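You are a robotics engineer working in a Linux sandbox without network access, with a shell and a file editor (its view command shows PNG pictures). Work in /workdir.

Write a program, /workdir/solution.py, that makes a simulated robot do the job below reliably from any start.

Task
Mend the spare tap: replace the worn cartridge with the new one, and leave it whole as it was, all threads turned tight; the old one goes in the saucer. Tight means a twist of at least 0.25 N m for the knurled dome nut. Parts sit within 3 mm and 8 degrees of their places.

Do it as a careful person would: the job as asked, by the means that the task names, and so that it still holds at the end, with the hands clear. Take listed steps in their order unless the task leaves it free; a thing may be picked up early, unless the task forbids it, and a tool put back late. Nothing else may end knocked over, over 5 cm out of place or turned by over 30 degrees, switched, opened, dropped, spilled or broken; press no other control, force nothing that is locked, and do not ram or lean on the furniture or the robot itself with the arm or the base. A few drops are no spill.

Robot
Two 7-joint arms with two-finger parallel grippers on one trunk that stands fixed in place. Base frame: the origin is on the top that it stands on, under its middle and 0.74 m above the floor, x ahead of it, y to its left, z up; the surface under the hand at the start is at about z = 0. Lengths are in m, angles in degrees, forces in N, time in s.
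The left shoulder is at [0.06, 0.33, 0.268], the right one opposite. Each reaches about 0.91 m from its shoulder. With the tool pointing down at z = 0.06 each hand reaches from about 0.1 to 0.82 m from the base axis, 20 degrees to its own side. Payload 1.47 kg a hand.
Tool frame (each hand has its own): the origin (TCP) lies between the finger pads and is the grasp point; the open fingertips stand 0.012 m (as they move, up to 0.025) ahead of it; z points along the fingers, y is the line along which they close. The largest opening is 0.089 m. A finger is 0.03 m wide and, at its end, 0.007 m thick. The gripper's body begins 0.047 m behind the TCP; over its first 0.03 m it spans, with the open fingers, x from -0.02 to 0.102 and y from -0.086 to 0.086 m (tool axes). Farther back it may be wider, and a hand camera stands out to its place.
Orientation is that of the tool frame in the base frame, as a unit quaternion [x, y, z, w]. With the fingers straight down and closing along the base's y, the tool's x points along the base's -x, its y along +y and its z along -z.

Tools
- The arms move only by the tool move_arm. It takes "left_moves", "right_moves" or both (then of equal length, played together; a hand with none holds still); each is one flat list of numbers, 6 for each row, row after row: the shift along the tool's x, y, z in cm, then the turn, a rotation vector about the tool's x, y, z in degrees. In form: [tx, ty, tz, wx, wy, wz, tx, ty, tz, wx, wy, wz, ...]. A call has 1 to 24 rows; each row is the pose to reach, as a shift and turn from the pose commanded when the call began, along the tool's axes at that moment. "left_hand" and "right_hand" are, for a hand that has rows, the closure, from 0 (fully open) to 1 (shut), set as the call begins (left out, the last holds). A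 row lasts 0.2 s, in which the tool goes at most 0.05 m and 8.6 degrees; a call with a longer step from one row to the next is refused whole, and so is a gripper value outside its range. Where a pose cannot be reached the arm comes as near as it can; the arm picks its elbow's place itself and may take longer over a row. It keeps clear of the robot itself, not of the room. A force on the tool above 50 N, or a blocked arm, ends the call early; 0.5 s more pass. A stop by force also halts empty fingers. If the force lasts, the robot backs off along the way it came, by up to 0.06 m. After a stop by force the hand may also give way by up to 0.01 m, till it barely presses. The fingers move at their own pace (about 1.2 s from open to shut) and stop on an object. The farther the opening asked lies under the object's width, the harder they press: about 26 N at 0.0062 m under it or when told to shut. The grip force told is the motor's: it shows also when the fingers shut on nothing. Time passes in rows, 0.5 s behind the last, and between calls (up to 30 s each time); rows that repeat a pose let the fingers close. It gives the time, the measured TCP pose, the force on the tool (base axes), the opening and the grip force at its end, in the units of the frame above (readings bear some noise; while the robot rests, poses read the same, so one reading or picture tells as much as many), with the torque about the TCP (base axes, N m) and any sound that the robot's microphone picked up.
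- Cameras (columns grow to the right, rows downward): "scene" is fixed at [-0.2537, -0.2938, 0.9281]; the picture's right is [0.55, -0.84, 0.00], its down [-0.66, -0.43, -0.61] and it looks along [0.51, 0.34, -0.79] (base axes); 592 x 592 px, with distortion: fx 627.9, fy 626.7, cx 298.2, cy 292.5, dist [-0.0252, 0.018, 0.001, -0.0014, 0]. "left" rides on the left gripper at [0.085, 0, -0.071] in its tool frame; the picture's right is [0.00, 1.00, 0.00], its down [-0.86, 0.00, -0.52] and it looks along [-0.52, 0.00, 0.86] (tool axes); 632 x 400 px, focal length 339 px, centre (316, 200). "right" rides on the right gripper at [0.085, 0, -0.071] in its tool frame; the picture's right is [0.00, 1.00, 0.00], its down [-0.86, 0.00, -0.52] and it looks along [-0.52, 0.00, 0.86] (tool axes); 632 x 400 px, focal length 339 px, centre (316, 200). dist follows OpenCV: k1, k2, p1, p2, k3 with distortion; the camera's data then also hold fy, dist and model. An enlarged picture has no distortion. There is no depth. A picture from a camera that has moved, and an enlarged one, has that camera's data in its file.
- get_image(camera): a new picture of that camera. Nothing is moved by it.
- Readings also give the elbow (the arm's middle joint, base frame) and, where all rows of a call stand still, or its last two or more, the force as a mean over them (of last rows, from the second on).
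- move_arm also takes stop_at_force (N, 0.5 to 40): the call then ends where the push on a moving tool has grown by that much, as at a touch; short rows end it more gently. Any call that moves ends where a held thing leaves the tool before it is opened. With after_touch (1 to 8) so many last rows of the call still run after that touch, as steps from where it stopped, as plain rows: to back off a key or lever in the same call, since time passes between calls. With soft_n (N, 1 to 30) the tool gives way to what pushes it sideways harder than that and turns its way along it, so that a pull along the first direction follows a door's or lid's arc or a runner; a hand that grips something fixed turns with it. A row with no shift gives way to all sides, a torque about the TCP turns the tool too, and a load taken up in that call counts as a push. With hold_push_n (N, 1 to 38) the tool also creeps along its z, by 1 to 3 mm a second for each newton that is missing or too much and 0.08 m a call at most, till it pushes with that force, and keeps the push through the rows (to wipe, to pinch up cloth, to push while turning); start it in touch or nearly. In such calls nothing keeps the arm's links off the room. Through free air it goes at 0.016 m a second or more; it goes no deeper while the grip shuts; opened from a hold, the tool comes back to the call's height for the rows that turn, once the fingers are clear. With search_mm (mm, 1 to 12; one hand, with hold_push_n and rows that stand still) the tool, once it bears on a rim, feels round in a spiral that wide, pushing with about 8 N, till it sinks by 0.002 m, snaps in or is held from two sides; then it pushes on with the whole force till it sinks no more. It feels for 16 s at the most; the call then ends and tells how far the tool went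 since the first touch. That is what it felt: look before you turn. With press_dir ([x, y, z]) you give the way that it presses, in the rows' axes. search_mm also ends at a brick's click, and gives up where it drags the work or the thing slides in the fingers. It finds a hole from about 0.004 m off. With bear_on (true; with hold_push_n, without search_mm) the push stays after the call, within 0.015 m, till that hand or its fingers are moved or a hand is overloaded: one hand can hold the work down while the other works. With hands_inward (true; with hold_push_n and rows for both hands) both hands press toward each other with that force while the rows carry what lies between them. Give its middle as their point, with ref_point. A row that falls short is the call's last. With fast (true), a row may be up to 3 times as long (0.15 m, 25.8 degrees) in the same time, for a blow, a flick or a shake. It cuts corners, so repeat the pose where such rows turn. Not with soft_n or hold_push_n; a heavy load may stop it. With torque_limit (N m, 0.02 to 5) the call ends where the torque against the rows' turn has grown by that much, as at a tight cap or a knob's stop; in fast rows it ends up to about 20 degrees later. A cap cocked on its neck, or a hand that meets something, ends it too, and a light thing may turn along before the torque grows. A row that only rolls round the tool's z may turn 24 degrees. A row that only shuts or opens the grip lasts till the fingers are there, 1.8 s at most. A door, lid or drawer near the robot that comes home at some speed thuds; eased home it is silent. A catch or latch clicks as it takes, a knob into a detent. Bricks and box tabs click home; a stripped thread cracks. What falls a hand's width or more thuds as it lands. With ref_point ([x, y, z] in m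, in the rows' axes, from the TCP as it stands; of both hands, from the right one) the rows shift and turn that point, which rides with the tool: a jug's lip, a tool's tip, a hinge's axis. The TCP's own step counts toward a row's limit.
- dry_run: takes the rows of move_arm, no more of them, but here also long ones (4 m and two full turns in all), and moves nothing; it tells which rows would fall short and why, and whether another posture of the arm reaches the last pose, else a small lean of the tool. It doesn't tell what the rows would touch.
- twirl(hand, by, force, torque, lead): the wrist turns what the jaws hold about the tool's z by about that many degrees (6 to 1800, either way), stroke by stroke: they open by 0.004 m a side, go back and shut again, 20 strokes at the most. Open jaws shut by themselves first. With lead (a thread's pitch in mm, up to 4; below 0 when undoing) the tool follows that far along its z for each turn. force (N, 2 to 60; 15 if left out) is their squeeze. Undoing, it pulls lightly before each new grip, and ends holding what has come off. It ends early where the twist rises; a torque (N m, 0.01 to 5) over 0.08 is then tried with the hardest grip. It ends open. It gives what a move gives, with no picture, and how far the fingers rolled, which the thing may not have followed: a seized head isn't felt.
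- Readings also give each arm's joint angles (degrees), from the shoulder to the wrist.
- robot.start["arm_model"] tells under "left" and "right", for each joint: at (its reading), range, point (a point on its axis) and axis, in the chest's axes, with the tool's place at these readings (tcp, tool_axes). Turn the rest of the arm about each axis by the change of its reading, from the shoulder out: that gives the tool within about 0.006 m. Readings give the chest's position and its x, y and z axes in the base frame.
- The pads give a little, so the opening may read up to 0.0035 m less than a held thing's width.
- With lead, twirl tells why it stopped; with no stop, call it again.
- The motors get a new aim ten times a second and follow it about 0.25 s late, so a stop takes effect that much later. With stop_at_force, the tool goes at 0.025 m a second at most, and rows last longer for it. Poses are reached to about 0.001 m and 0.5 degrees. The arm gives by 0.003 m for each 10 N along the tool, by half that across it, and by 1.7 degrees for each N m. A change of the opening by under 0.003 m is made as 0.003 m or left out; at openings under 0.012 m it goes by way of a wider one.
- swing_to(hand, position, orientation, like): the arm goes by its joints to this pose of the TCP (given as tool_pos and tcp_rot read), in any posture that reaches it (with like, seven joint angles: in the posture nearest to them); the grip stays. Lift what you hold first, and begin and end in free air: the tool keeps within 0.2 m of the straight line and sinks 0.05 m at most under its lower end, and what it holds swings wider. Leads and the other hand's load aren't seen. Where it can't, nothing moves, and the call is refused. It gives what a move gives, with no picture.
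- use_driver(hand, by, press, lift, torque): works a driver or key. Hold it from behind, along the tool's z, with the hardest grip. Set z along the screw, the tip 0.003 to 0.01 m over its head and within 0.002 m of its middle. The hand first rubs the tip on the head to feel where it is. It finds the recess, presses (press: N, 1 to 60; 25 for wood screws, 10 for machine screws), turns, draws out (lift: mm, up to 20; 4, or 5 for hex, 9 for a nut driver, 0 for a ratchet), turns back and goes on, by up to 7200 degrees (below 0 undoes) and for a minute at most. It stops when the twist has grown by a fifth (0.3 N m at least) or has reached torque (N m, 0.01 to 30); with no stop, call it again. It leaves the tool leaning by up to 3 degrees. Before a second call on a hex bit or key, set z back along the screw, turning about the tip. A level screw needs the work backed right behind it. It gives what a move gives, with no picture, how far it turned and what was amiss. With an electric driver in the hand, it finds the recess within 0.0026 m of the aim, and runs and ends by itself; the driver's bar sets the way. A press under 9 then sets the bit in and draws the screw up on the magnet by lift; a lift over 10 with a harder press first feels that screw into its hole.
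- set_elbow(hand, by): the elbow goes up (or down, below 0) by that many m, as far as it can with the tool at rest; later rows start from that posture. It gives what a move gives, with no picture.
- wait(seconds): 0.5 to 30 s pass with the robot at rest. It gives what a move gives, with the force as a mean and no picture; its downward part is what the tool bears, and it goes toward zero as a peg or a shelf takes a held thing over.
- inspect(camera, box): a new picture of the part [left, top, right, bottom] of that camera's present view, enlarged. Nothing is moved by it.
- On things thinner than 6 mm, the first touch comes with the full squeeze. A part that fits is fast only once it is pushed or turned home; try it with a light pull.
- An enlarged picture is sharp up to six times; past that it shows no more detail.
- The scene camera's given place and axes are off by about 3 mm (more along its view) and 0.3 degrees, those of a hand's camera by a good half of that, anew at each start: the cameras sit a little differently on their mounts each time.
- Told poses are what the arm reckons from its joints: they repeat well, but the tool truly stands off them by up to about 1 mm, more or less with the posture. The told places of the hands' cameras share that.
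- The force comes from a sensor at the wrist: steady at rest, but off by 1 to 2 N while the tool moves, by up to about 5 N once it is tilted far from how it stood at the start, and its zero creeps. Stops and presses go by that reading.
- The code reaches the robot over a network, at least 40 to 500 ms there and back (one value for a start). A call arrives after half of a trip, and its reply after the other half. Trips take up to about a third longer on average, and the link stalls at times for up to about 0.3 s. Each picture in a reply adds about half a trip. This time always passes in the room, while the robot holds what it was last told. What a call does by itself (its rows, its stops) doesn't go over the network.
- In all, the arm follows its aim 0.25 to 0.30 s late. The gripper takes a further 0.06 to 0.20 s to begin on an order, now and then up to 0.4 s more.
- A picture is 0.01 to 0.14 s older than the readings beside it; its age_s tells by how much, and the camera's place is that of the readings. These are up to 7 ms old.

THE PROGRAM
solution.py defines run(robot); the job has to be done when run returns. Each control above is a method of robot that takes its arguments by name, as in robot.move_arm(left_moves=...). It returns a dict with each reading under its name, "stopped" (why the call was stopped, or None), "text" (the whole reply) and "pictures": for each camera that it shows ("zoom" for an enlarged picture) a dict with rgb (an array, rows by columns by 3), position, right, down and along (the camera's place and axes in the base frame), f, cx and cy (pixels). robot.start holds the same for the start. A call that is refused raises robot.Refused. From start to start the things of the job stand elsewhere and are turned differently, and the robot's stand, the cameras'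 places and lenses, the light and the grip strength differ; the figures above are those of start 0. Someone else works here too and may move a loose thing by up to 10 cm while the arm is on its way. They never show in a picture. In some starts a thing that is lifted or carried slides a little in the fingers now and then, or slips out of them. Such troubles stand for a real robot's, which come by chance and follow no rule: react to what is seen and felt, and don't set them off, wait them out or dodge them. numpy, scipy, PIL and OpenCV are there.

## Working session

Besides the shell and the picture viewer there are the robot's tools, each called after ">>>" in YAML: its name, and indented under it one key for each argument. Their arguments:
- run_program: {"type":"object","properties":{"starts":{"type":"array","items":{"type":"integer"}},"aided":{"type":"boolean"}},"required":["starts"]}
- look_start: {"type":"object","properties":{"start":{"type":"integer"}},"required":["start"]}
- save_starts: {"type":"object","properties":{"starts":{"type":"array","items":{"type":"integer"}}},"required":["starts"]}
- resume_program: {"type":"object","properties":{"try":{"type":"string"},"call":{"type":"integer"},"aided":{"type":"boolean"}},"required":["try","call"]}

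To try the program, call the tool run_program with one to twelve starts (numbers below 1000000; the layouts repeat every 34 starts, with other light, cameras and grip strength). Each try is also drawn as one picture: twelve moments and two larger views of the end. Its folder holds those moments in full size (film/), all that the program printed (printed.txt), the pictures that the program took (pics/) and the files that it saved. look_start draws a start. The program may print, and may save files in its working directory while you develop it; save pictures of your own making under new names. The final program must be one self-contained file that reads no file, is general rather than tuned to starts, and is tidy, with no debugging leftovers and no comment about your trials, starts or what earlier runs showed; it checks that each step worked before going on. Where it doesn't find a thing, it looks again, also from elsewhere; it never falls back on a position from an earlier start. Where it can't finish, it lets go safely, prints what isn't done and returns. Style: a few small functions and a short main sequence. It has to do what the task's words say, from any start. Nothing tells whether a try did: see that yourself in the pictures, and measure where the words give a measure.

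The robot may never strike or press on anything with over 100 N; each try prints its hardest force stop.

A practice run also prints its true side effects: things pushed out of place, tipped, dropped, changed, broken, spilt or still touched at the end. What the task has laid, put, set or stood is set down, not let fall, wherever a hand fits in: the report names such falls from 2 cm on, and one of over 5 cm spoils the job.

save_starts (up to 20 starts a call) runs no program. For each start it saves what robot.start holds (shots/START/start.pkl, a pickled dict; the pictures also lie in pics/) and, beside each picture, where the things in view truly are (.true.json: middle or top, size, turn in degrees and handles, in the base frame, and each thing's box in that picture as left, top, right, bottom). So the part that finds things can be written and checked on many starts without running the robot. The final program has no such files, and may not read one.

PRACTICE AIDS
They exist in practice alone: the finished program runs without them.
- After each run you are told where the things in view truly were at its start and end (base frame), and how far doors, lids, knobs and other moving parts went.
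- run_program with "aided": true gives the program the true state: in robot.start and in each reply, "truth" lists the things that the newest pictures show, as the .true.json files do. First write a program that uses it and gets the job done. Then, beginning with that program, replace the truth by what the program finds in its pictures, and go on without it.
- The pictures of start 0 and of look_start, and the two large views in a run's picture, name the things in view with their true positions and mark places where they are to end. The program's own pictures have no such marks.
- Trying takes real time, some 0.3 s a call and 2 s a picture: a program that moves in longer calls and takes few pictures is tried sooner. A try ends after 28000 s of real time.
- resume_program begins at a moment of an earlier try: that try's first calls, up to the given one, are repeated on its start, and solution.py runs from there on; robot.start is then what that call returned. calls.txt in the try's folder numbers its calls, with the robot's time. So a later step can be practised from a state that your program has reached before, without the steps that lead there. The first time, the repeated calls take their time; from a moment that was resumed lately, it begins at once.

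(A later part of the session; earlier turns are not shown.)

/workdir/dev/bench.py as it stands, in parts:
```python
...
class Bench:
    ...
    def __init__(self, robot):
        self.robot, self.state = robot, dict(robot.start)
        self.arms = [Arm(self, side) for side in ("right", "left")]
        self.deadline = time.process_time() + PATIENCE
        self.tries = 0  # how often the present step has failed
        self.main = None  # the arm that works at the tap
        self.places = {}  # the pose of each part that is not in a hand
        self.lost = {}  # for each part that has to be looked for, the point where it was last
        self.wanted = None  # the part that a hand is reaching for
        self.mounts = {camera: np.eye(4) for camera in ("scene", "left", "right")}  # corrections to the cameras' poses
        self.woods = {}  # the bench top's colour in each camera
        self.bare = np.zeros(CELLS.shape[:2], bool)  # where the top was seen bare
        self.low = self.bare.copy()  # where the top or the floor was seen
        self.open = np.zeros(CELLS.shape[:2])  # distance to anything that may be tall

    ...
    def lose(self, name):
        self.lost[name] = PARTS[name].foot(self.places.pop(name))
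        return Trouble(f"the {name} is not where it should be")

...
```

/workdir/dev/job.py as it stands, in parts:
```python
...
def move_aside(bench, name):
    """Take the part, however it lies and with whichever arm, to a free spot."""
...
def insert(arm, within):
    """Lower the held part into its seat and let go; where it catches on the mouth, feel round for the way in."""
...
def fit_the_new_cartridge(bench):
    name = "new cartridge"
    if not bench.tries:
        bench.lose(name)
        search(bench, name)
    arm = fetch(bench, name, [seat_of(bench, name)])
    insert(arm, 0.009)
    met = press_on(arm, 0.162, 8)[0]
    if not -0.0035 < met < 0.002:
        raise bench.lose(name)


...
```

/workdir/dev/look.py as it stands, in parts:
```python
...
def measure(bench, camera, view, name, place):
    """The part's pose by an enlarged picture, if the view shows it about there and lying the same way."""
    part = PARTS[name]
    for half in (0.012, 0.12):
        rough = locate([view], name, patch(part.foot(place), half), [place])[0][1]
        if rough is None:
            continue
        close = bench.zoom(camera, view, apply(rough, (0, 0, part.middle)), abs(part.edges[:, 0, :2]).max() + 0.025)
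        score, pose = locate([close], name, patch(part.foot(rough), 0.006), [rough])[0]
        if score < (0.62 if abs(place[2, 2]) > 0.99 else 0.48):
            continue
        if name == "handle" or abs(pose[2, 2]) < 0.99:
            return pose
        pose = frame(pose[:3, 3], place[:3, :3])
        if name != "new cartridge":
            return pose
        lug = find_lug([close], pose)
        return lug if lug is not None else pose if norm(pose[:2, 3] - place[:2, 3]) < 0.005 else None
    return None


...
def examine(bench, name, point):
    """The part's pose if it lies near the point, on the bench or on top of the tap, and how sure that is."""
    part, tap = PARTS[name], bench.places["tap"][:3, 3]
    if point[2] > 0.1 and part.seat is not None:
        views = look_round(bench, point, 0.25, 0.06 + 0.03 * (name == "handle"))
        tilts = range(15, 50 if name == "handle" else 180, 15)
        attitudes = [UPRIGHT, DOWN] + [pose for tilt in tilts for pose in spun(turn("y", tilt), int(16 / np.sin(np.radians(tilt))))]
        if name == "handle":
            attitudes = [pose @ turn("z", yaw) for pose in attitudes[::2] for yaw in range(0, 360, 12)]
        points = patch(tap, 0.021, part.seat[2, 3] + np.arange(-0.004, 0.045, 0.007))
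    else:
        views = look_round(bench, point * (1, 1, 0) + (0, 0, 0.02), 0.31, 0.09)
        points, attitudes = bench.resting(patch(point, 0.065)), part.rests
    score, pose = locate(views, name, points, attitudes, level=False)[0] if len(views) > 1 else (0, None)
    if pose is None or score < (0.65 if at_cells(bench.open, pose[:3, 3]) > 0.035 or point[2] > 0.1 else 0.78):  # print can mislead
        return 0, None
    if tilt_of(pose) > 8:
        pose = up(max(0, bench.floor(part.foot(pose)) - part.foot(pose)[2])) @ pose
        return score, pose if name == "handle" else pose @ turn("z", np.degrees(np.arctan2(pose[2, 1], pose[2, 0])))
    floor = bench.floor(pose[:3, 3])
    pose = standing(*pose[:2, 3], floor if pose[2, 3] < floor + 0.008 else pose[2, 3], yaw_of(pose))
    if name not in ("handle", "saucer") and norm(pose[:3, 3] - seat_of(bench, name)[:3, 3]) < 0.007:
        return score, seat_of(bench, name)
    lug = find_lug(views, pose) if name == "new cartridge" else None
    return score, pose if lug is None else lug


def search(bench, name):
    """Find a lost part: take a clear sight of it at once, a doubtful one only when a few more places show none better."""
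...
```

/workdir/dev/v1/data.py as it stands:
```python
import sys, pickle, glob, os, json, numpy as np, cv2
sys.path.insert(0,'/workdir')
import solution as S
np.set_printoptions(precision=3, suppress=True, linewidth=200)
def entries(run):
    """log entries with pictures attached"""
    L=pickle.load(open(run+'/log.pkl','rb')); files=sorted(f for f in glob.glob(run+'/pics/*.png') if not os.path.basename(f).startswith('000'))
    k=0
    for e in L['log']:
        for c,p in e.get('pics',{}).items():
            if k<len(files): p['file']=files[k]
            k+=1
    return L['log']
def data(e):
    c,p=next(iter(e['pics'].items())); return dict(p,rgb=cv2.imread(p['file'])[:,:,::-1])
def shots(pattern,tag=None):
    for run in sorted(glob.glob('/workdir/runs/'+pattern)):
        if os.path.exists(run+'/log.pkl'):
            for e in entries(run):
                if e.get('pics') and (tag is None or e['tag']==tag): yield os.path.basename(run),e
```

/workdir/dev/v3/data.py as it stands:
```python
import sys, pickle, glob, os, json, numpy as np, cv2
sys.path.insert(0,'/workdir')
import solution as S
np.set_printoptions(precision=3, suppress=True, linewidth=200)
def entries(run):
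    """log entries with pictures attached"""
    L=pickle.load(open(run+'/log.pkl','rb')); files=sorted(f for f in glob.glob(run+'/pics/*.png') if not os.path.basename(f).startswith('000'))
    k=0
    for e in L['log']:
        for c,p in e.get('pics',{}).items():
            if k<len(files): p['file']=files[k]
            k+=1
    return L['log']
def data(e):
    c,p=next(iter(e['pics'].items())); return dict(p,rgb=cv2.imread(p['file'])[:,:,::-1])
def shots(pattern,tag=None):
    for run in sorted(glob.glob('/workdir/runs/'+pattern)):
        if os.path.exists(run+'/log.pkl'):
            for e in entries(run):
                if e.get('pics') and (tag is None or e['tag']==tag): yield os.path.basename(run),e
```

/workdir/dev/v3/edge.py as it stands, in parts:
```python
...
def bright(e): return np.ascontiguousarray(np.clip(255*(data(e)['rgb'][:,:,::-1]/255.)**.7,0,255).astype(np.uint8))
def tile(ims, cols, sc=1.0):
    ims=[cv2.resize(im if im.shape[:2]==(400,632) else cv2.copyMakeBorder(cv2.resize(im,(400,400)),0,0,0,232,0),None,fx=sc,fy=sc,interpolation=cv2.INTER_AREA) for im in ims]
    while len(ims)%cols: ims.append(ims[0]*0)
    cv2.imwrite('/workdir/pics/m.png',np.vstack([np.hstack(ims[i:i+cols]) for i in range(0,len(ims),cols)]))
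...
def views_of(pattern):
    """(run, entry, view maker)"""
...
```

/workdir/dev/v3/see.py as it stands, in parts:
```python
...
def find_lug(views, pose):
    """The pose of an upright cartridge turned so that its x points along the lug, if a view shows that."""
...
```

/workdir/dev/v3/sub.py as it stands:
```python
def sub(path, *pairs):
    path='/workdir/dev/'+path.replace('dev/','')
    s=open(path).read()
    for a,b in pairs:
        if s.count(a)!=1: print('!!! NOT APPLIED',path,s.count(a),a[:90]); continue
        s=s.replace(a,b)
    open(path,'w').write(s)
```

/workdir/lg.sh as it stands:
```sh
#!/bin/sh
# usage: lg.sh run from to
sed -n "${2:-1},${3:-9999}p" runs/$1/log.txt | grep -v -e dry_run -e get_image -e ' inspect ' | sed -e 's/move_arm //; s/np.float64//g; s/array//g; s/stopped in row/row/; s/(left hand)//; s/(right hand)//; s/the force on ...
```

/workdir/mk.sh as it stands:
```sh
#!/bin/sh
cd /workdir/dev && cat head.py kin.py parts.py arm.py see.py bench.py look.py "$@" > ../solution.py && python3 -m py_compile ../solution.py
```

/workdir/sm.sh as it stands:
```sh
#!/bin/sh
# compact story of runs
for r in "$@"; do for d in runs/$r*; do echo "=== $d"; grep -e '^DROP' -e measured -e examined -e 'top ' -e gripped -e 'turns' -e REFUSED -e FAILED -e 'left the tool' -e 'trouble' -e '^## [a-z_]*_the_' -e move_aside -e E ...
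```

```bash
cd /workdir; W=170 ./sm.sh 027_start353 027_start337 027_start351 027_start347 | grep -v -e 'measured saucer' -e 'measured worn'; grep -c REFUSED runs/027*/log.txt; grep -c FAILED runs/027*/log.txt
```

```text
=== runs/027_start353
## find_the_things:
## take_off_the_handle:
## take_off_the_nut:
## put_the_worn_c._in_the_saucer:
## fit_the_new_c.:
 examined new c. [0.07 0.21 0. ] 0.81 [0.071 0.205 0. ] tilt 0 yaw 73 err [-3.9 -0.6 -0.5] true tilt 0 yaw 87 2 s
 examined new c. [0.08 0.2 0. ] 0.88 [0.075 0.207 0. ] tilt 0 yaw -10 err [ 1.9 -0.6 -0.5] true tilt 0 yaw 87 2 s
 measured new c. [0.074 0.205 0. ] tilt 0 yaw -10 err [ 0.1 -2.2 -0.5] true tilt 0 yaw 87
## trouble the new c. does not go in
## fit_the_new_c.:
 measured new c. [ 0.136 -0.091 0. ] tilt 0 yaw -154 err [-0.2 0.6 -0.5] true tilt 0 yaw -150
 measured new c. [ 0.136 -0.091 0. ] tilt 0 yaw -154 err [-0.3 0.8 -0.5] true tilt 0 yaw -150
 top ((-0.0009000000000000119), False)
## screw_the_nut_on_tight:
 measured nut [0.331 0.361 0. ] tilt 0 yaw -135 err [ 0.5 -0.4 -0.5] true tilt 0 yaw 74
 turns 2.7216666666666667
## press_the_handle_on:
 measured handle [ 0.262 -0.072 0. ] tilt 0 yaw 150 err [ 1.2 -0.9 -0. ] true tilt 0 yaw 150
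 top ((0.0007000000000000062), True)
=== runs/027_start337
## find_the_things:
## take_off_the_handle:
## take_off_the_nut:
## put_the_worn_c._in_the_saucer:
## fit_the_new_c.:
163 swing_to REFUSED it found no way there; nothing moved
164 swing_to REFUSED it found no way there; nothing moved
166 swing_to REFUSED it found no way there; nothing moved
168 swing_to REFUSED it found no way there; nothing moved
171 swing_to REFUSED it found no way there; nothing moved
 examined new c. [0.18 0.29 0. ] 1.07 [0.181 0.29 0. ] tilt 0 yaw 153 err [-0.6 -0.9 -0.5] true tilt 0 yaw 153 3 s
 measured new c. [0.18 0.292 0. ] tilt 0 yaw 153 err [-1. 0.3 -0.5] true tilt 0 yaw 153
 top ((-0.0005999999999999894), False)
## screw_the_nut_on_tight:
 measured nut [0.268 0.191 0. ] tilt 0 yaw -15 err [-1.5 0.2 -0.5] true tilt 0 yaw 127
 turns 3.0119444444444445
## press_the_handle_on:
 measured handle [0.228 0.052 0. ] tilt 0 yaw -30 err [-2.7 0.4 -0. ] true tilt 0 yaw -30
 top ((0.0007999999999999952), True)
=== runs/027_start351
## find_the_things:
## take_off_the_handle:
42 56.5 swing_to l p [0.3368 0.2579 0.1214] yaw -67.4 SLIP 
## trouble the handle lost
 examined handle [0.34 0.26 0. ] 1.01 [0.328 0.234 0. ] tilt 0 yaw 104 err [ 1.7 -0.6 0. ] true tilt 0 yaw 104 3 s
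## take_off_the_handle:
## take_off_the_nut:
## put_the_worn_c._in_the_saucer:
## fit_the_new_c.:
 examined new c. [ 0.11 -0.06 0. ] 0.97 [ 0.107 -0.062 0. ] tilt 0 yaw -41 err [-0.6 -1.6 -0.5] true tilt 0 yaw -42 2 s
 measured new c. [ 0.107 -0.061 0. ] tilt 0 yaw -41 err [-0.7 -1.2 -0.5] true tilt 0 yaw -42
 top ((-0.0007999999999999952), False)
## screw_the_nut_on_tight:
 measured nut [0.43 0.359 0. ] tilt 0 yaw -90 err [-0. -1.4 -0.5] true tilt 0 yaw 39
 turns 2.7113888888888886
## press_the_handle_on:
 measured handle [0.327 0.235 0. ] tilt 0 yaw 104 err [ 0.3 0.1 -0. ] true tilt 0 yaw 104
 top ((0.0007000000000000062), True)
=== runs/027_start347
## find_the_things:
## take_off_the_handle:
## take_off_the_nut:
## put_the_worn_c._in_the_saucer:
## fit_the_new_c.:
 examined new c. [ 0.11 -0.04 0. ] 0.99 [ 0.111 -0.039 0. ] tilt 0 yaw -42 err [ 0.8 -0.3 -0.5] true tilt 0 yaw -44 2 s
 measured new c. [ 0.111 -0.039 0. ] tilt 0 yaw -44 err [ 0.6 -0.5 -0.5] true tilt 0 yaw -44
## trouble the new c. lost
 examined new c. [ 0.11 -0.04 0. ] 0.96 [ 0.048 -0.068 0. ] tilt 0 yaw -37 err [ 1.2 0.5 -0.5] true tilt 0 yaw -35 2 s
## fit_the_new_c.:
 measured new c. [ 0.047 -0.068 0. ] tilt 0 yaw -35 err [ 0. 0.1 -0.5] true tilt 0 yaw -35
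 top ((-0.0015000000000000013), False)
## screw_the_nut_on_tight:
 measured nut [0.371 0.459 0. ] tilt 0 yaw -60 err [-0.2 -1.8 -0.5] true tilt 0 yaw 71
200 280.6 move_arm l {'stop_at_force': 20} p [0.3709 0.4593 0.0794] yaw -105.1 SLIP stopped in row 12 (left hand): the held thing left the tool; the commanded pose is now
## trouble the nut lost
 examined nut [0.37 0.46 0. ] 1.10 [0.362 0.458 0. ] tilt 0 yaw 3 err [ 0.4 -0.6 -0.5] true tilt 0 yaw 73 2 s
## screw_the_nut_on_tight:
 measured nut [0.362 0.458 0. ] tilt 0 yaw 3 err [ 0. -1.4 -0.5] true tilt 0 yaw 73
 turns 2.6858333333333335
## press_the_handle_on:
 measured handle [ 0.29 -0.082 -0. ] tilt 0 yaw 61 err [-0.3 -0.6 -0. ] true tilt 0 yaw 60
 top ((9.999999999998899e-05), True)
runs/027_start337/log.txt:5
runs/027_start340/log.txt:0
runs/027_start343/log.txt:0
runs/027_start344/log.txt:0
runs/027_start346/log.txt:0
runs/027_start347/log.txt:0
runs/027_start351/log.txt:0
runs/027_start352/log.txt:0
runs/027_start353/log.txt:0
runs/027_start354/log.txt:0
runs/027_start356/log.txt:0
runs/027_start357/log.txt:0
runs/027_start337/log.txt:0
runs/027_start340/log.txt:0
runs/027_start343/log.txt:0
runs/027_start344/log.txt:0
runs/027_start346/log.txt:0
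runs/027_start347/log.txt:0
runs/027_start351/log.txt:0
runs/027_start352/log.txt:0
runs/027_start353/log.txt:0
runs/027_start354/log.txt:0
runs/027_start356/log.txt:0
runs/027_start357/log.txt:0
```

View /workdir/runs/027_start337/film.png

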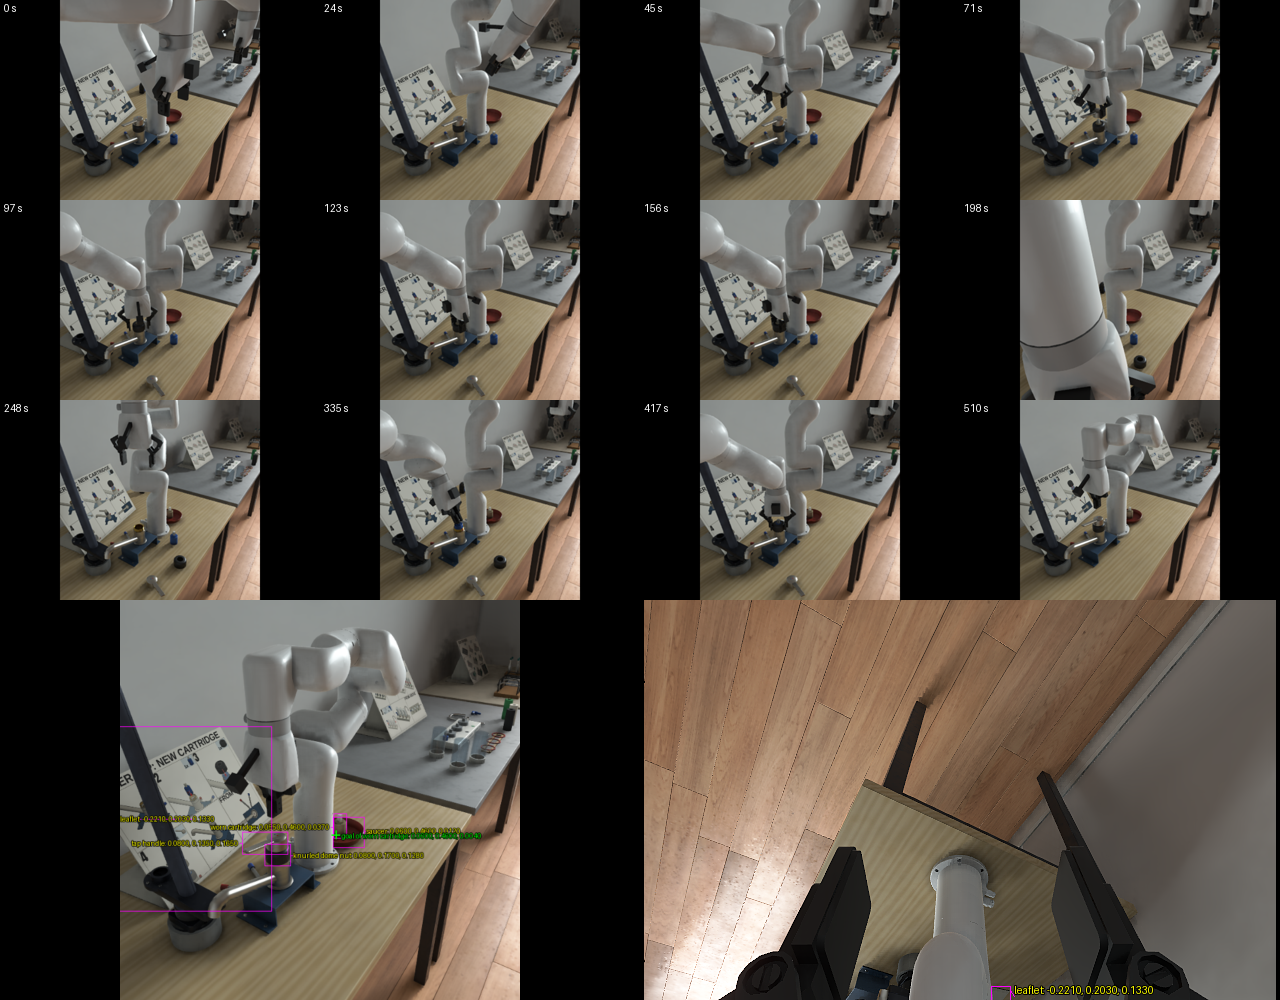

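```bash
cd /workdir/dev && cat > /tmp/c.py <<'E'
import sys; sys.path.insert(0,'/workdir/dev')
from edge import *
for r,es,make in views_of('027_start353'):
    es=[e for e in es if 'new cartridge' in e['tag'] and e['control']=='inspect'][:9]
    print([e['tag'] for e in es])
    tile([cv2.resize(bright(e),(632,400)) if False else bright(e) for e in es],3,0.7)
E
python3 /tmp/c.py; cd ..; ./lg.sh 027_start353 1 999 190 | sed -n '/fit_the_new/,/screw_the/p' | head -90
```

```text
['examine:new cartridge', 'examine:new cartridge', 'examine:new cartridge', 'examine:new cartridge', 'examine:new cartridge', 'take_hold:new cartridge', 'take_hold:new cartridge', 'take_hold:new cartridge']
## fit_the_new_cartridge:
## search:new cartridge
## examine:new cartridge
 route left 2 legs; room [[0.06, 0.062], [0.071, 0.067]] 0.2 s
129 198.6 swing_to l p [0.3949 0.1956 0.3866] yaw 71.5 F [ 0.1 -0.2 -0.3] Tz 0.0 o 0.0281 g 0.1 q [ 1 -22 13 112 11 91 84] 
130 200.8 swing_to l p [0.4549 0.4537 0.4071] yaw 65.6 F [-0.3 0.5 -0.5] Tz 0.02 o 0.0281 g 0.0 q [-70 -10 48 93 4 98 43] 
131 203.2 swing_to l p [0.2793 0.7104 0.4778] yaw 59.8 F [-0.3 0.1 -0.1] Tz 0.0 o 0.0281 g 0.0 q [-136 -1 75 75 1 105 -1] 
132 205.1 r {'h 0.0} p [ 0.2795 -0.7099 0.4777] yaw -60.0 F [-0.1 -0.2 -0.1] Tz 0.0 o 0.0888 g 0.2 q [-133 0 73 75 0 105 0] 
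 route right 2 legs; room [[0.062, 0.048], [0.052, 0.052]] 0.2 s
133 209.3 swing_to r p [ 0.2929 -0.4122 0.5258] yaw 85.4 F [-0.1 -0.3 -0.2] Tz 0.0 o 0.0888 g 0.1 q [ -47 -32 14 93 8 118 -117] 
134 212.2 swing_to r p [ 0.3591 -0.098 0.4304] yaw 149.3 F [-0.1 -0.2 -0.1] Tz 0.0 o 0.0888 g 0.1 q [ 19 -17 15 100 4 96 -116] 
135 215.1 swing_to r p [-0.0304 0.1328 0.3003] yaw -145.0 F [-0.1 -0.2 -0.1] Tz 0.0 o 0.0888 g 0.0 q [ 76 -2 24 107 1 75 -115] 
 route right 2 legs; room [[0.047, 0.062], [0.052, 0.058]] 0.2 s
139 219.3 swing_to r p [0.1072 0.1371 0.2237] yaw 108.6 F [-0.4 -0.3 0. ] Tz 0.0 o 0.0888 g 0.1 q [ 66 0 18 117 0 62 -24] 
140 222.6 swing_to r p [0.1861 0.152 0.3011] yaw -25.0 F [-0.2 -0.2 -0.1] Tz 0.0 o 0.0888 g 0.0 q [ 76 4 0 101 0 76 100] 
 locate new cartridge 2 0.81@0.07,0.20/4 0.53@0.09,0.20/110 0.51@0.09,0.20/108 0.48@0.09,0.22/145
 examined new cartridge [0.07 0.21 0. ] 0.81 [0.071 0.205 0. ] tilt 0 yaw 73 err [-3.9 -0.6 -0.5] true tilt 0 yaw 87 2 s
 route right 2 legs; room [[0.062, 0.062], [0.058, 0.052]] 0.2 s
144 226.6 swing_to r p [ 0.3331 -0.2224 0.4055] yaw -67.3 F [ 0. 0.2 -0.1] Tz 0.0 o 0.0888 g 0.2 q [-22 -39 25 117 17 99 68] 
145 228.6 swing_to r p [ 0.4249 -0.4489 0.4025] yaw -64.1 F [ 0. 0.1 -0.1] Tz -0.01 o 0.0888 g 0.0 q [-82 -18 55 96 7 102 36] 
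146 230.8 swing_to r p [ 0.2794 -0.7105 0.4776] yaw -60.1 F [ 0.2 0.1 -0.1] Tz 0.0 o 0.0888 g 0.0 q [-143 0 82 75 0 105 0] 
147 232.5 l {'h 0.0} p [0.2796 0.7102 0.4777] yaw 59.9 F [-0.5 0.1 -0.2] Tz 0.01 o 0.0888 g 0.0 q [-136 -1 75 75 1 105 -1] 
 route left 1 legs; room [[0.062, 0.05], [0.067, 0.037]] 0.1 s
148 235.7 swing_to l p [0.2321 0.3992 0.4432] yaw 59.9 F [0. 0.5 0. ] Tz 0.0 o 0.0888 g 0.0 q [-27 -49 2 119 2 110 35] 
 route left 3 legs; room [[0.05, 0.051], [0.037, 0.051]] 0.4 s
151 237.9 swing_to l p [0.2328 0.3986 0.5433] yaw 59.9 F [ 0.3 -0.3 -0.8] Tz 0.01 o 0.0888 g 0.1 q [-27 -36 2 92 1 124 36] 
152 241.4 swing_to l p [0.0448 0.2596 0.6587] yaw -111.7 F [ 0.1 -0.2 0.2] Tz 0.0 o 0.0888 g 0.0 q [106 -26 0 49 -2 153 -7] 
153 243.5 swing_to l p [-0.1047 0.2054 0.4427] yaw -179.8 F [-0.6 0. -0.5] Tz 0.01 o 0.0888 g 0.0 q [133 -46 4 118 3 108 -43] 
 route left 3 legs; room [[0.051, 0.06], [0.05, 0.045]] 0.2 s
156 245.4 swing_to l p [0.0321 0.1452 0.5032] yaw -152.2 F [-0.3 0.2 -0.6] Tz 0.0 o 0.0888 g 0.1 q [120 -43 -8 104 -6 119 -41] 
157 246.8 swing_to l p [0.1184 0.0372 0.484 ] yaw -130.6 F [-0.1 0.1 -0.7] Tz 0.01 o 0.0888 g 0.1 q [ 90 -26 -7 98 -3 108 -48] 
158 248.4 swing_to l p [ 0.1007 -0.0185 0.4431] yaw -94.9 F [-0.2 -0.1 -0.3] Tz 0.01 o 0.0888 g 0.0 q [ 83 -20 0 101 0 99 -12] 
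 locate new cartridge 4 0.75@0.08,0.20/0 0.28@0.07,0.23/90 0.24@0.07,0.23/90 0.24@0.10,0.20/90
## examine:new cartridge
162 250.7 l {'h 0.0} p [ 0.1009 -0.018 0.4431] yaw -94.9 F [-0.5 -0.2 -0.3] Tz 0.01 o 0.0888 g 0.2 q [ 83 -20 0 101 0 99 -12] 
 route left 1 legs; room [[0.06, 0.029], [0.045, 0.102]] 0.1 s
163 254.1 swing_to l p [0.0728 0.2355 0.2761] yaw 94.7 F [-0.4 0.7 -0.5] Tz -0.01 o 0.0888 g 0.1 q [ 142 -80 -27 151 -15 118 -132] 
 route left 2 legs; room [[0.03, 0.046], [0.097, 0.048]] 0.2 s
167 256.2 swing_to l p [0.0117 0.1661 0.359 ] yaw 94.5 F [-0.1 0.7 -0.4] Tz -0.01 o 0.0888 g 0.1 q [ 152 -56 -27 130 -10 112 -130] 
168 259.0 swing_to l p [-0.0286 0.1321 0.3009] yaw -144.7 F [-0.5 0.1 -0.4] Tz 0.0 o 0.0888 g 0.0 q [115 -53 0 146 0 88 -30] 
 route left 2 legs; room [[0.046, 0.05], [0.046, 0.049]] 0.2 s
172 260.9 swing_to l p [0.0037 0.1378 0.3859] yaw -137.4 F [-0.3 0.3 -0.2] Tz 0.01 o 0.0888 g 0.0 q [111 -52 -2 131 -2 101 -28] 
173 262.4 swing_to l p [0.0641 0.0791 0.2997] yaw -95.1 F [-0.3 -0.5 -0.6] Tz 0.01 o 0.0888 g 0.0 q [112 -48 -16 142 -12 85 8] 
 locate new cartridge 3 0.88@0.08,0.21/1 0.36@0.06,0.22/105 0.36@0.07,0.19/112 0.33@0.06,0.20/101
 examined new cartridge [0.08 0.2 0. ] 0.88 [0.075 0.207 0. ] tilt 0 yaw -10 err [ 1.9 -0.6 -0.5] true tilt 0 yaw 87 2 s
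## fetch:new cartridge
## stand_up:new cartridge
 route left 3 legs; room [[0.05, 0.062], [0.039, 0.067]] 0.3 s
177 265.5 swing_to l p [0.1406 0.0044 0.3815] yaw -71.8 F [0.2 0.2 0.1] Tz -0.01 o 0.0888 g 0.1 q [ 78 -27 3 118 -7 89 9] 
178 269.2 swing_to l p [0.3443 0.4653 0.4806] yaw 18.2 F [-0.2 0.3 -0.4] Tz 0.01 o 0.0888 g 0.0 q [-66 -26 34 95 -2 109 -17] 
179 271.7 swing_to l p [0.2798 0.7111 0.4782] yaw 60.1 F [ 0. 0.2 -0.4] Tz 0.01 o 0.0888 g 0.3 q [-136 0 76 75 0 105 0] 
## take_hold:new cartridge
180 273.6 r {'h 0.68} p [ 0.2793 -0.7104 0.4775] yaw -60.3 F [0. 0. 0.] Tz 0.01 o 0.0276 g 0.0 q [-142 0 82 75 0 105 0] 
 route right 3 legs; room [[0.062, 0.048], [0.052, 0.052]] 0.4 s
181 275.7 swing_to r p [ 0.3171 -0.6033 0.4022] yaw -36.8 F [-0.4 -0.1 0.3] Tz 0.0 o 0.0276 g 0.1 q [-105 -31 41 109 20 92 -30] 
182 278.1 swing_to r p [ 0.4606 -0.3326 0.4168] yaw 58.5 F [ 0.1 -0.1 0. ] Tz 0.01 o 0.0276 g 0.0 q [-26 -27 20 114 8 77 -66] 
183 281.1 swing_to r p [0.3499 0.0062 0.3998] yaw 152.9 F [ 0.2 -0.3 0. ] Tz 0.03 o 0.0276 g 0.0 q [ 47 -23 2 119 -1 63 -104] 
184 283.0 swing_to r p [0.0682 0.1638 0.1501] yaw -100.0 F [0. 0. 0.] Tz 0.02 o 0.0276 g 0.1 q [ 93 -1 -5 142 -15 15 -158] 
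 locate new cartridge 1 0.92@0.07,0.20/0
 locate new cartridge 1 0.99@0.07,0.21/0
 measured new cartridge [0.074 0.205 0. ] tilt 0 yaw -10 err [ 0.1 -2.2 -0.5] true tilt 0 yaw 87
188 284.6 r {'saf': None} p [0.0694 0.1772 0.1191] yaw -100.2 F [-0.1 -0.1 0. ] Tz 0.01 o 0.0276 g 0.1 q [ 93 6 -5 140 -17 10 -156] 
189 287.3 r {'saf': 8} p [0.0728 0.1975 0.073 ] yaw -100.2 F [0. 0.1 0.1] Tz 0.02 o 0.0276 g 0.1 q [ 96 16 -9 136 -16 3 -156] 
190 288.8 r {'h 1.0} p [0.0729 0.198 0.0745] yaw -100.1 F [-0.1 -0.2 2.5] Tz 0.02 o 0.01 g 25.9 q [ 96 16 -9 136 -16 3 -156] 
## lift:
191 292.6 r {'saf': 20} p [0.0729 0.1975 0.1499] yaw -100.1 F [ 0. 0. -0.7] Tz 0.01 o 0.01 g 26.0 q [ 93 5 -4 135 -12 16 -161] 
## insert:
## carry_over:
 route right 3 legs; room [[0.041, 0.061], [0.058, 0.011]] 0.5 s
192 295.2 swing_to r p [0.1154 0.1918 0.1961] yaw -129.7 F [-0.1 0.1 -0.5] Tz 0.02 o 0.01 g 26.2 q [ 90 -1 -6 134 -8 23 -142] 
193 296.5 swing_to r p [0.1512 0.1769 0.2368] yaw -156.9 F [ 0. 0. -0.5] Tz 0.01 o 0.01 g 26.1 q [ 98 -7 -18 132 -4 30 -123] 
194 298.0 swing_to r p [0.2101 0.1746 0.2671] yaw 165.3 F [-0.1 -0.1 -0.4] Tz 0.01 o 0.01 g 25.6 q [ 93 3 -18 110 -5 59 -89] 
195 299.6 swing_to r p [0.2535 0.1405 0.3091] yaw 124.1 F [-0.2 -0.2 -0.5] Tz 0.01 o 0.01 g 26.0 q [ 82 13 -12 87 -6 88 -53] 
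196 300.9 swing_to r p [0.2106 0.1184 0.2615] yaw 107.2 F [ 0. -0.3 -0.8] Tz 0.0 o 0.01 g 26.2 q [ 80 13 -6 94 -5 90 -32] 
197 302.3 swing_to r p [0.1692 0.087 0.2203] yaw 89.9 F [-0.2 -0.4 -0.5] Tz 0.01 o 0.01 g 25.5 q [ 83 13 -6 100 -4 91 -12] 
199 303.2 r p [0.1694 0.0872 0.2204] yaw 89.9 F [-0.1 -0.5 -0.5] Tz 0.0 o 0.01 g 25.8 q [ 83 13 -6 100 -4 91 -12] 
200 304.2 r {'saf': 6} p [0.1693 0.0873 0.2125] yaw 89.9 F [ 0. -0.3 -0.4] Tz 0.0 o 0.01 g 25.7 q [ 83 14 -6 101 -4 90 -12] 
201 307.5 r {'saf': 3} p [0.1695 0.0877 0.1972] yaw 89.8 F [0.3 0.3 0. ] Tz 0.0 o 0.01 g 26.1 q [ 83 14 -5 103 -4 87 -11] STOP row 13 : 
202 325.9 r {'hold_push_n': 10, 'search_mm': 4, 'press_dir': [0.4158697945044563, -0.0019834743792895015, 0.9094220031691602]} p [0.1716 0.0908 0.1812] yaw 89.9 F [-0.2 0.8 7.8] Tz 0.02 o 0.
## lift:
203 328.6 r {'saf': 20} p [0.1712 0.09 0.226 ] yaw 89.8 F [-0.3 -0.5 -0.8] Tz 0.01 o 0.01 g 26.2 q [ 80 14 -3 99 -4 92 -11] 
## trouble the new cartridge does not go in
## trouble the new cartridge does not go in
## clear_hands:
## put_aside:
 spots [([0.14, -0.09], 0.142), ([0.27, 0.23], 0.133), ([0.08, -0.11], 0.12), ([0.31, -0.14], 0.113), ([0.04, 0.12], 0.11), ([-0.01, 0.16], 0.107), ([0.03, -0.15], 0.096), ([0.33, -0.33], 0.
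## carry_over:
 route right 2 legs; room [[0.061, 0.06], [0.017, 0.047]] 0.2 s
204 331.5 swing_to r p [0.2255 0.0302 0.2112] yaw 72.0 F [-0.3 -0.4 -0.5] Tz 0.02 o 0.01 g 26.1 q [ 76 6 -6 111 -7 86 -2] 
205 332.7 swing_to r p [ 0.186 -0.0301 0.1836] yaw 52.5 F [-0.4 -0.5 -0.5] Tz 0.01 o 0.01 g 26.0 q [ 73 -6 -8 130 3 79 12] 
```

View /workdir/pics/m.png

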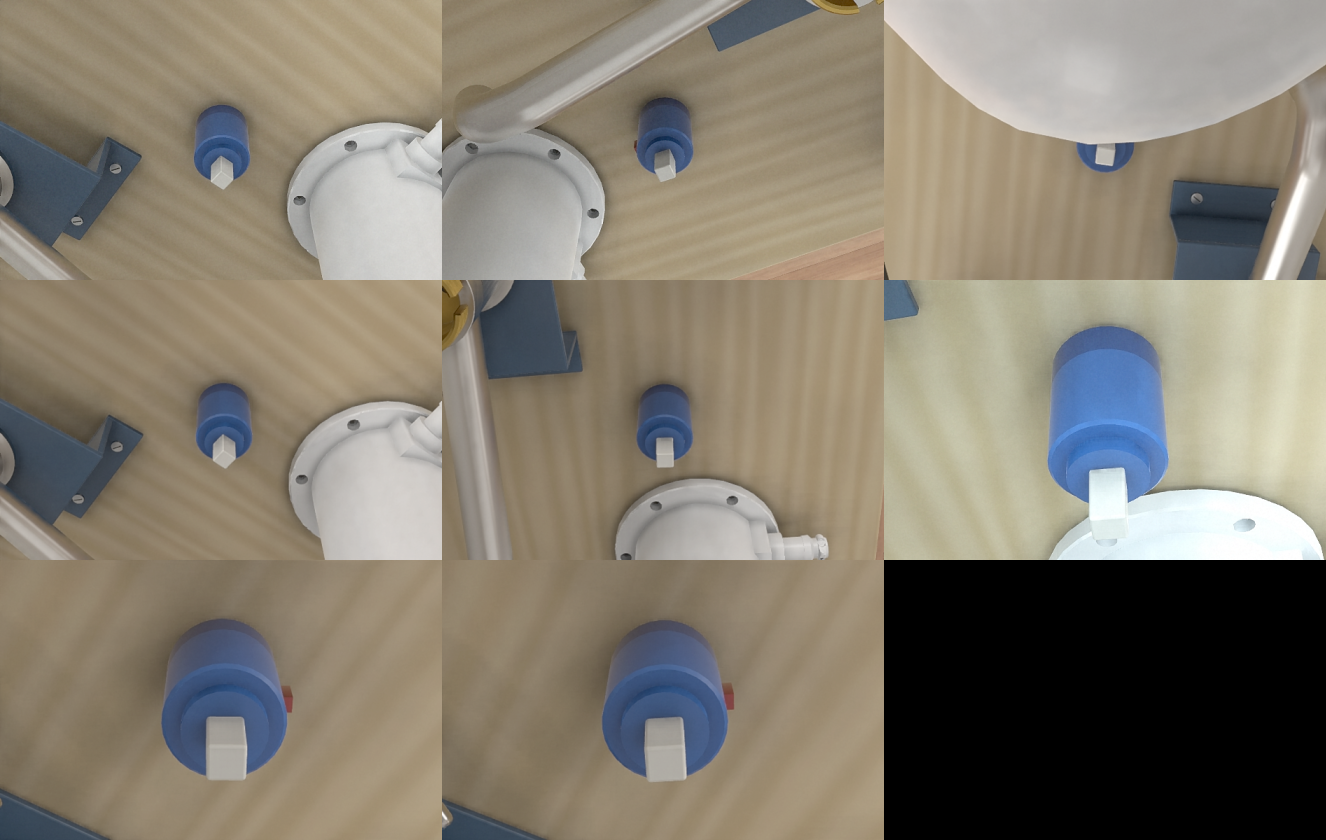

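```bash
cd /workdir/dev && python3 - <<'E'
from sub import sub
sub('look.py',("""    lug = find_lug(views, pose) if name == "new cartridge" else None
    return score, pose if lug is None else lug
""","""    if name != "new cartridge":
        return score, pose
    keyed = find_lug(views, pose)
    bench.lug_seen = keyed is not None
    return score, keyed if bench.lug_seen else pose
"""))
sub('bench.py',("""        self.wanted = None  # the part that a hand is reaching for
""","""        self.wanted = None  # the part that a hand is reaching for
        self.lug_seen = False  # whether it is known which way the new cartridge faces
"""))
sub('job.py',("""    if not bench.tries:
        bench.lose(name)
        search(bench, name)
    arm = fetch""","""    if not bench.tries:
        bench.lose(name)
        search(bench, name)
    if not bench.lug_seen:
        move_aside(bench, name)
    arm = fetch"""))
E
cd /workdir && ./mk.sh job.py aid.py; ./lg.sh 027_start337 1 999 190 | grep -B8 -A4 REFUSED | head -60
```

```text
## search:new cartridge
## examine:new cartridge
156 242.2 l {'h 0.0} p [0.0616 0.5033 0.156 ] yaw 82.7 F [-0.7 0.3 0. ] Tz 0.04 o 0.0887 g 0.1 q [-113 -37 25 158 9 82 -17] 
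 route left 1 legs; room [[0.055, 0.05], [0.02, 0.036]] 0.1 s
157 245.4 swing_to l p [0.295 0.344 0.3005] yaw 25.2 F [-0.2 0. 0. ] Tz 0.0 o 0.0887 g 0.1 q [ -5 -50 1 144 1 85 21] 
 route left 3 legs; room [[0.049, 0.018], [0.036, 0.054]] 0.3 s
161 248.2 swing_to l p [0.124 0.1365 0.4239] yaw -71.9 F [-0.2 -0.1 -0.1] Tz -0.02 o 0.0887 g 0.0 q [ 59 -48 6 122 4 106 -8] 
162 249.6 swing_to l p [0.1078 0.1869 0.3734] yaw -117.0 F [ 0. -0.2 -0.1] Tz -0.01 o 0.0884 g 0.0 q [ 87 -63 -6 136 -5 106 -34] 
163 swing_to REFUSED swing_to was refused: it found no way there; nothing moved
 route left 1 legs; room [[0.042, 0.026], [0.044, 0.034]] 0.1 s
164 swing_to REFUSED swing_to was refused: it found no way there; nothing moved
 route left 2 legs; room [[0.042, 0.024], [0.044, 0.044]] 0.1 s
165 252.2 swing_to l p [0.176 0.2523 0.3011] yaw -179.5 F [-0.7 0. 0.2] Tz -0.01 o 0.0887 g 0.0 q [ 91 -78 -29 145 -18 111 -102] 
166 swing_to REFUSED swing_to was refused: it found no way there; nothing moved
 route left 2 legs; room [[0.032, 0.018], [0.054, 0.098]] 0.1 s
167 255.6 swing_to l p [0.1302 0.1946 0.2732] yaw -99.3 F [-0.6 0. 0.1] Tz -0.01 o 0.0884 g 0.0 q [100 -74 -26 152 -15 101 -9] 
168 swing_to REFUSED swing_to was refused: it found no way there; nothing moved
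 route left 3 legs; room [[0.035, 0.025], [0.084, 0.014]] 0.3 s
169 258.4 swing_to l p [0.1838 0.1537 0.3834] yaw -155.0 F [-0.9 -0.1 0.3] Tz -0.03 o 0.0887 g 0.0 q [ 70 -43 -13 125 0 104 -95] 
170 260.3 swing_to l p [0.1494 0.2908 0.3762] yaw 179.8 F [-0.7 -0.1 0.3] Tz -0.02 o 0.0887 g 0.2 q [ 31 -59 -8 133 1 120 -151] 
171 swing_to REFUSED swing_to was refused: it found no way there; nothing moved
 route left 2 legs; room [[0.044, 0.024], [0.034, 0.014]] 0.2 s
172 267.5 swing_to l p [0.1555 0.3084 0.3761] yaw 144.9 F [-0.8 -0.2 0.2] Tz -0.04 o 0.0887 g 0.1 q [ 20 -58 1 132 -4 121 164] 
173 268.7 swing_to l p [0.1549 0.3091 0.2756] yaw 144.9 F [-0.8 -0.3 0.5] Tz -0.04 o 0.0884 g 0.1 q [ 18 -66 2 153 -3 109 163] 
 route left 1 legs; room [[0.019, 0.051], [0.014, 0.054]] 0.1 s
```

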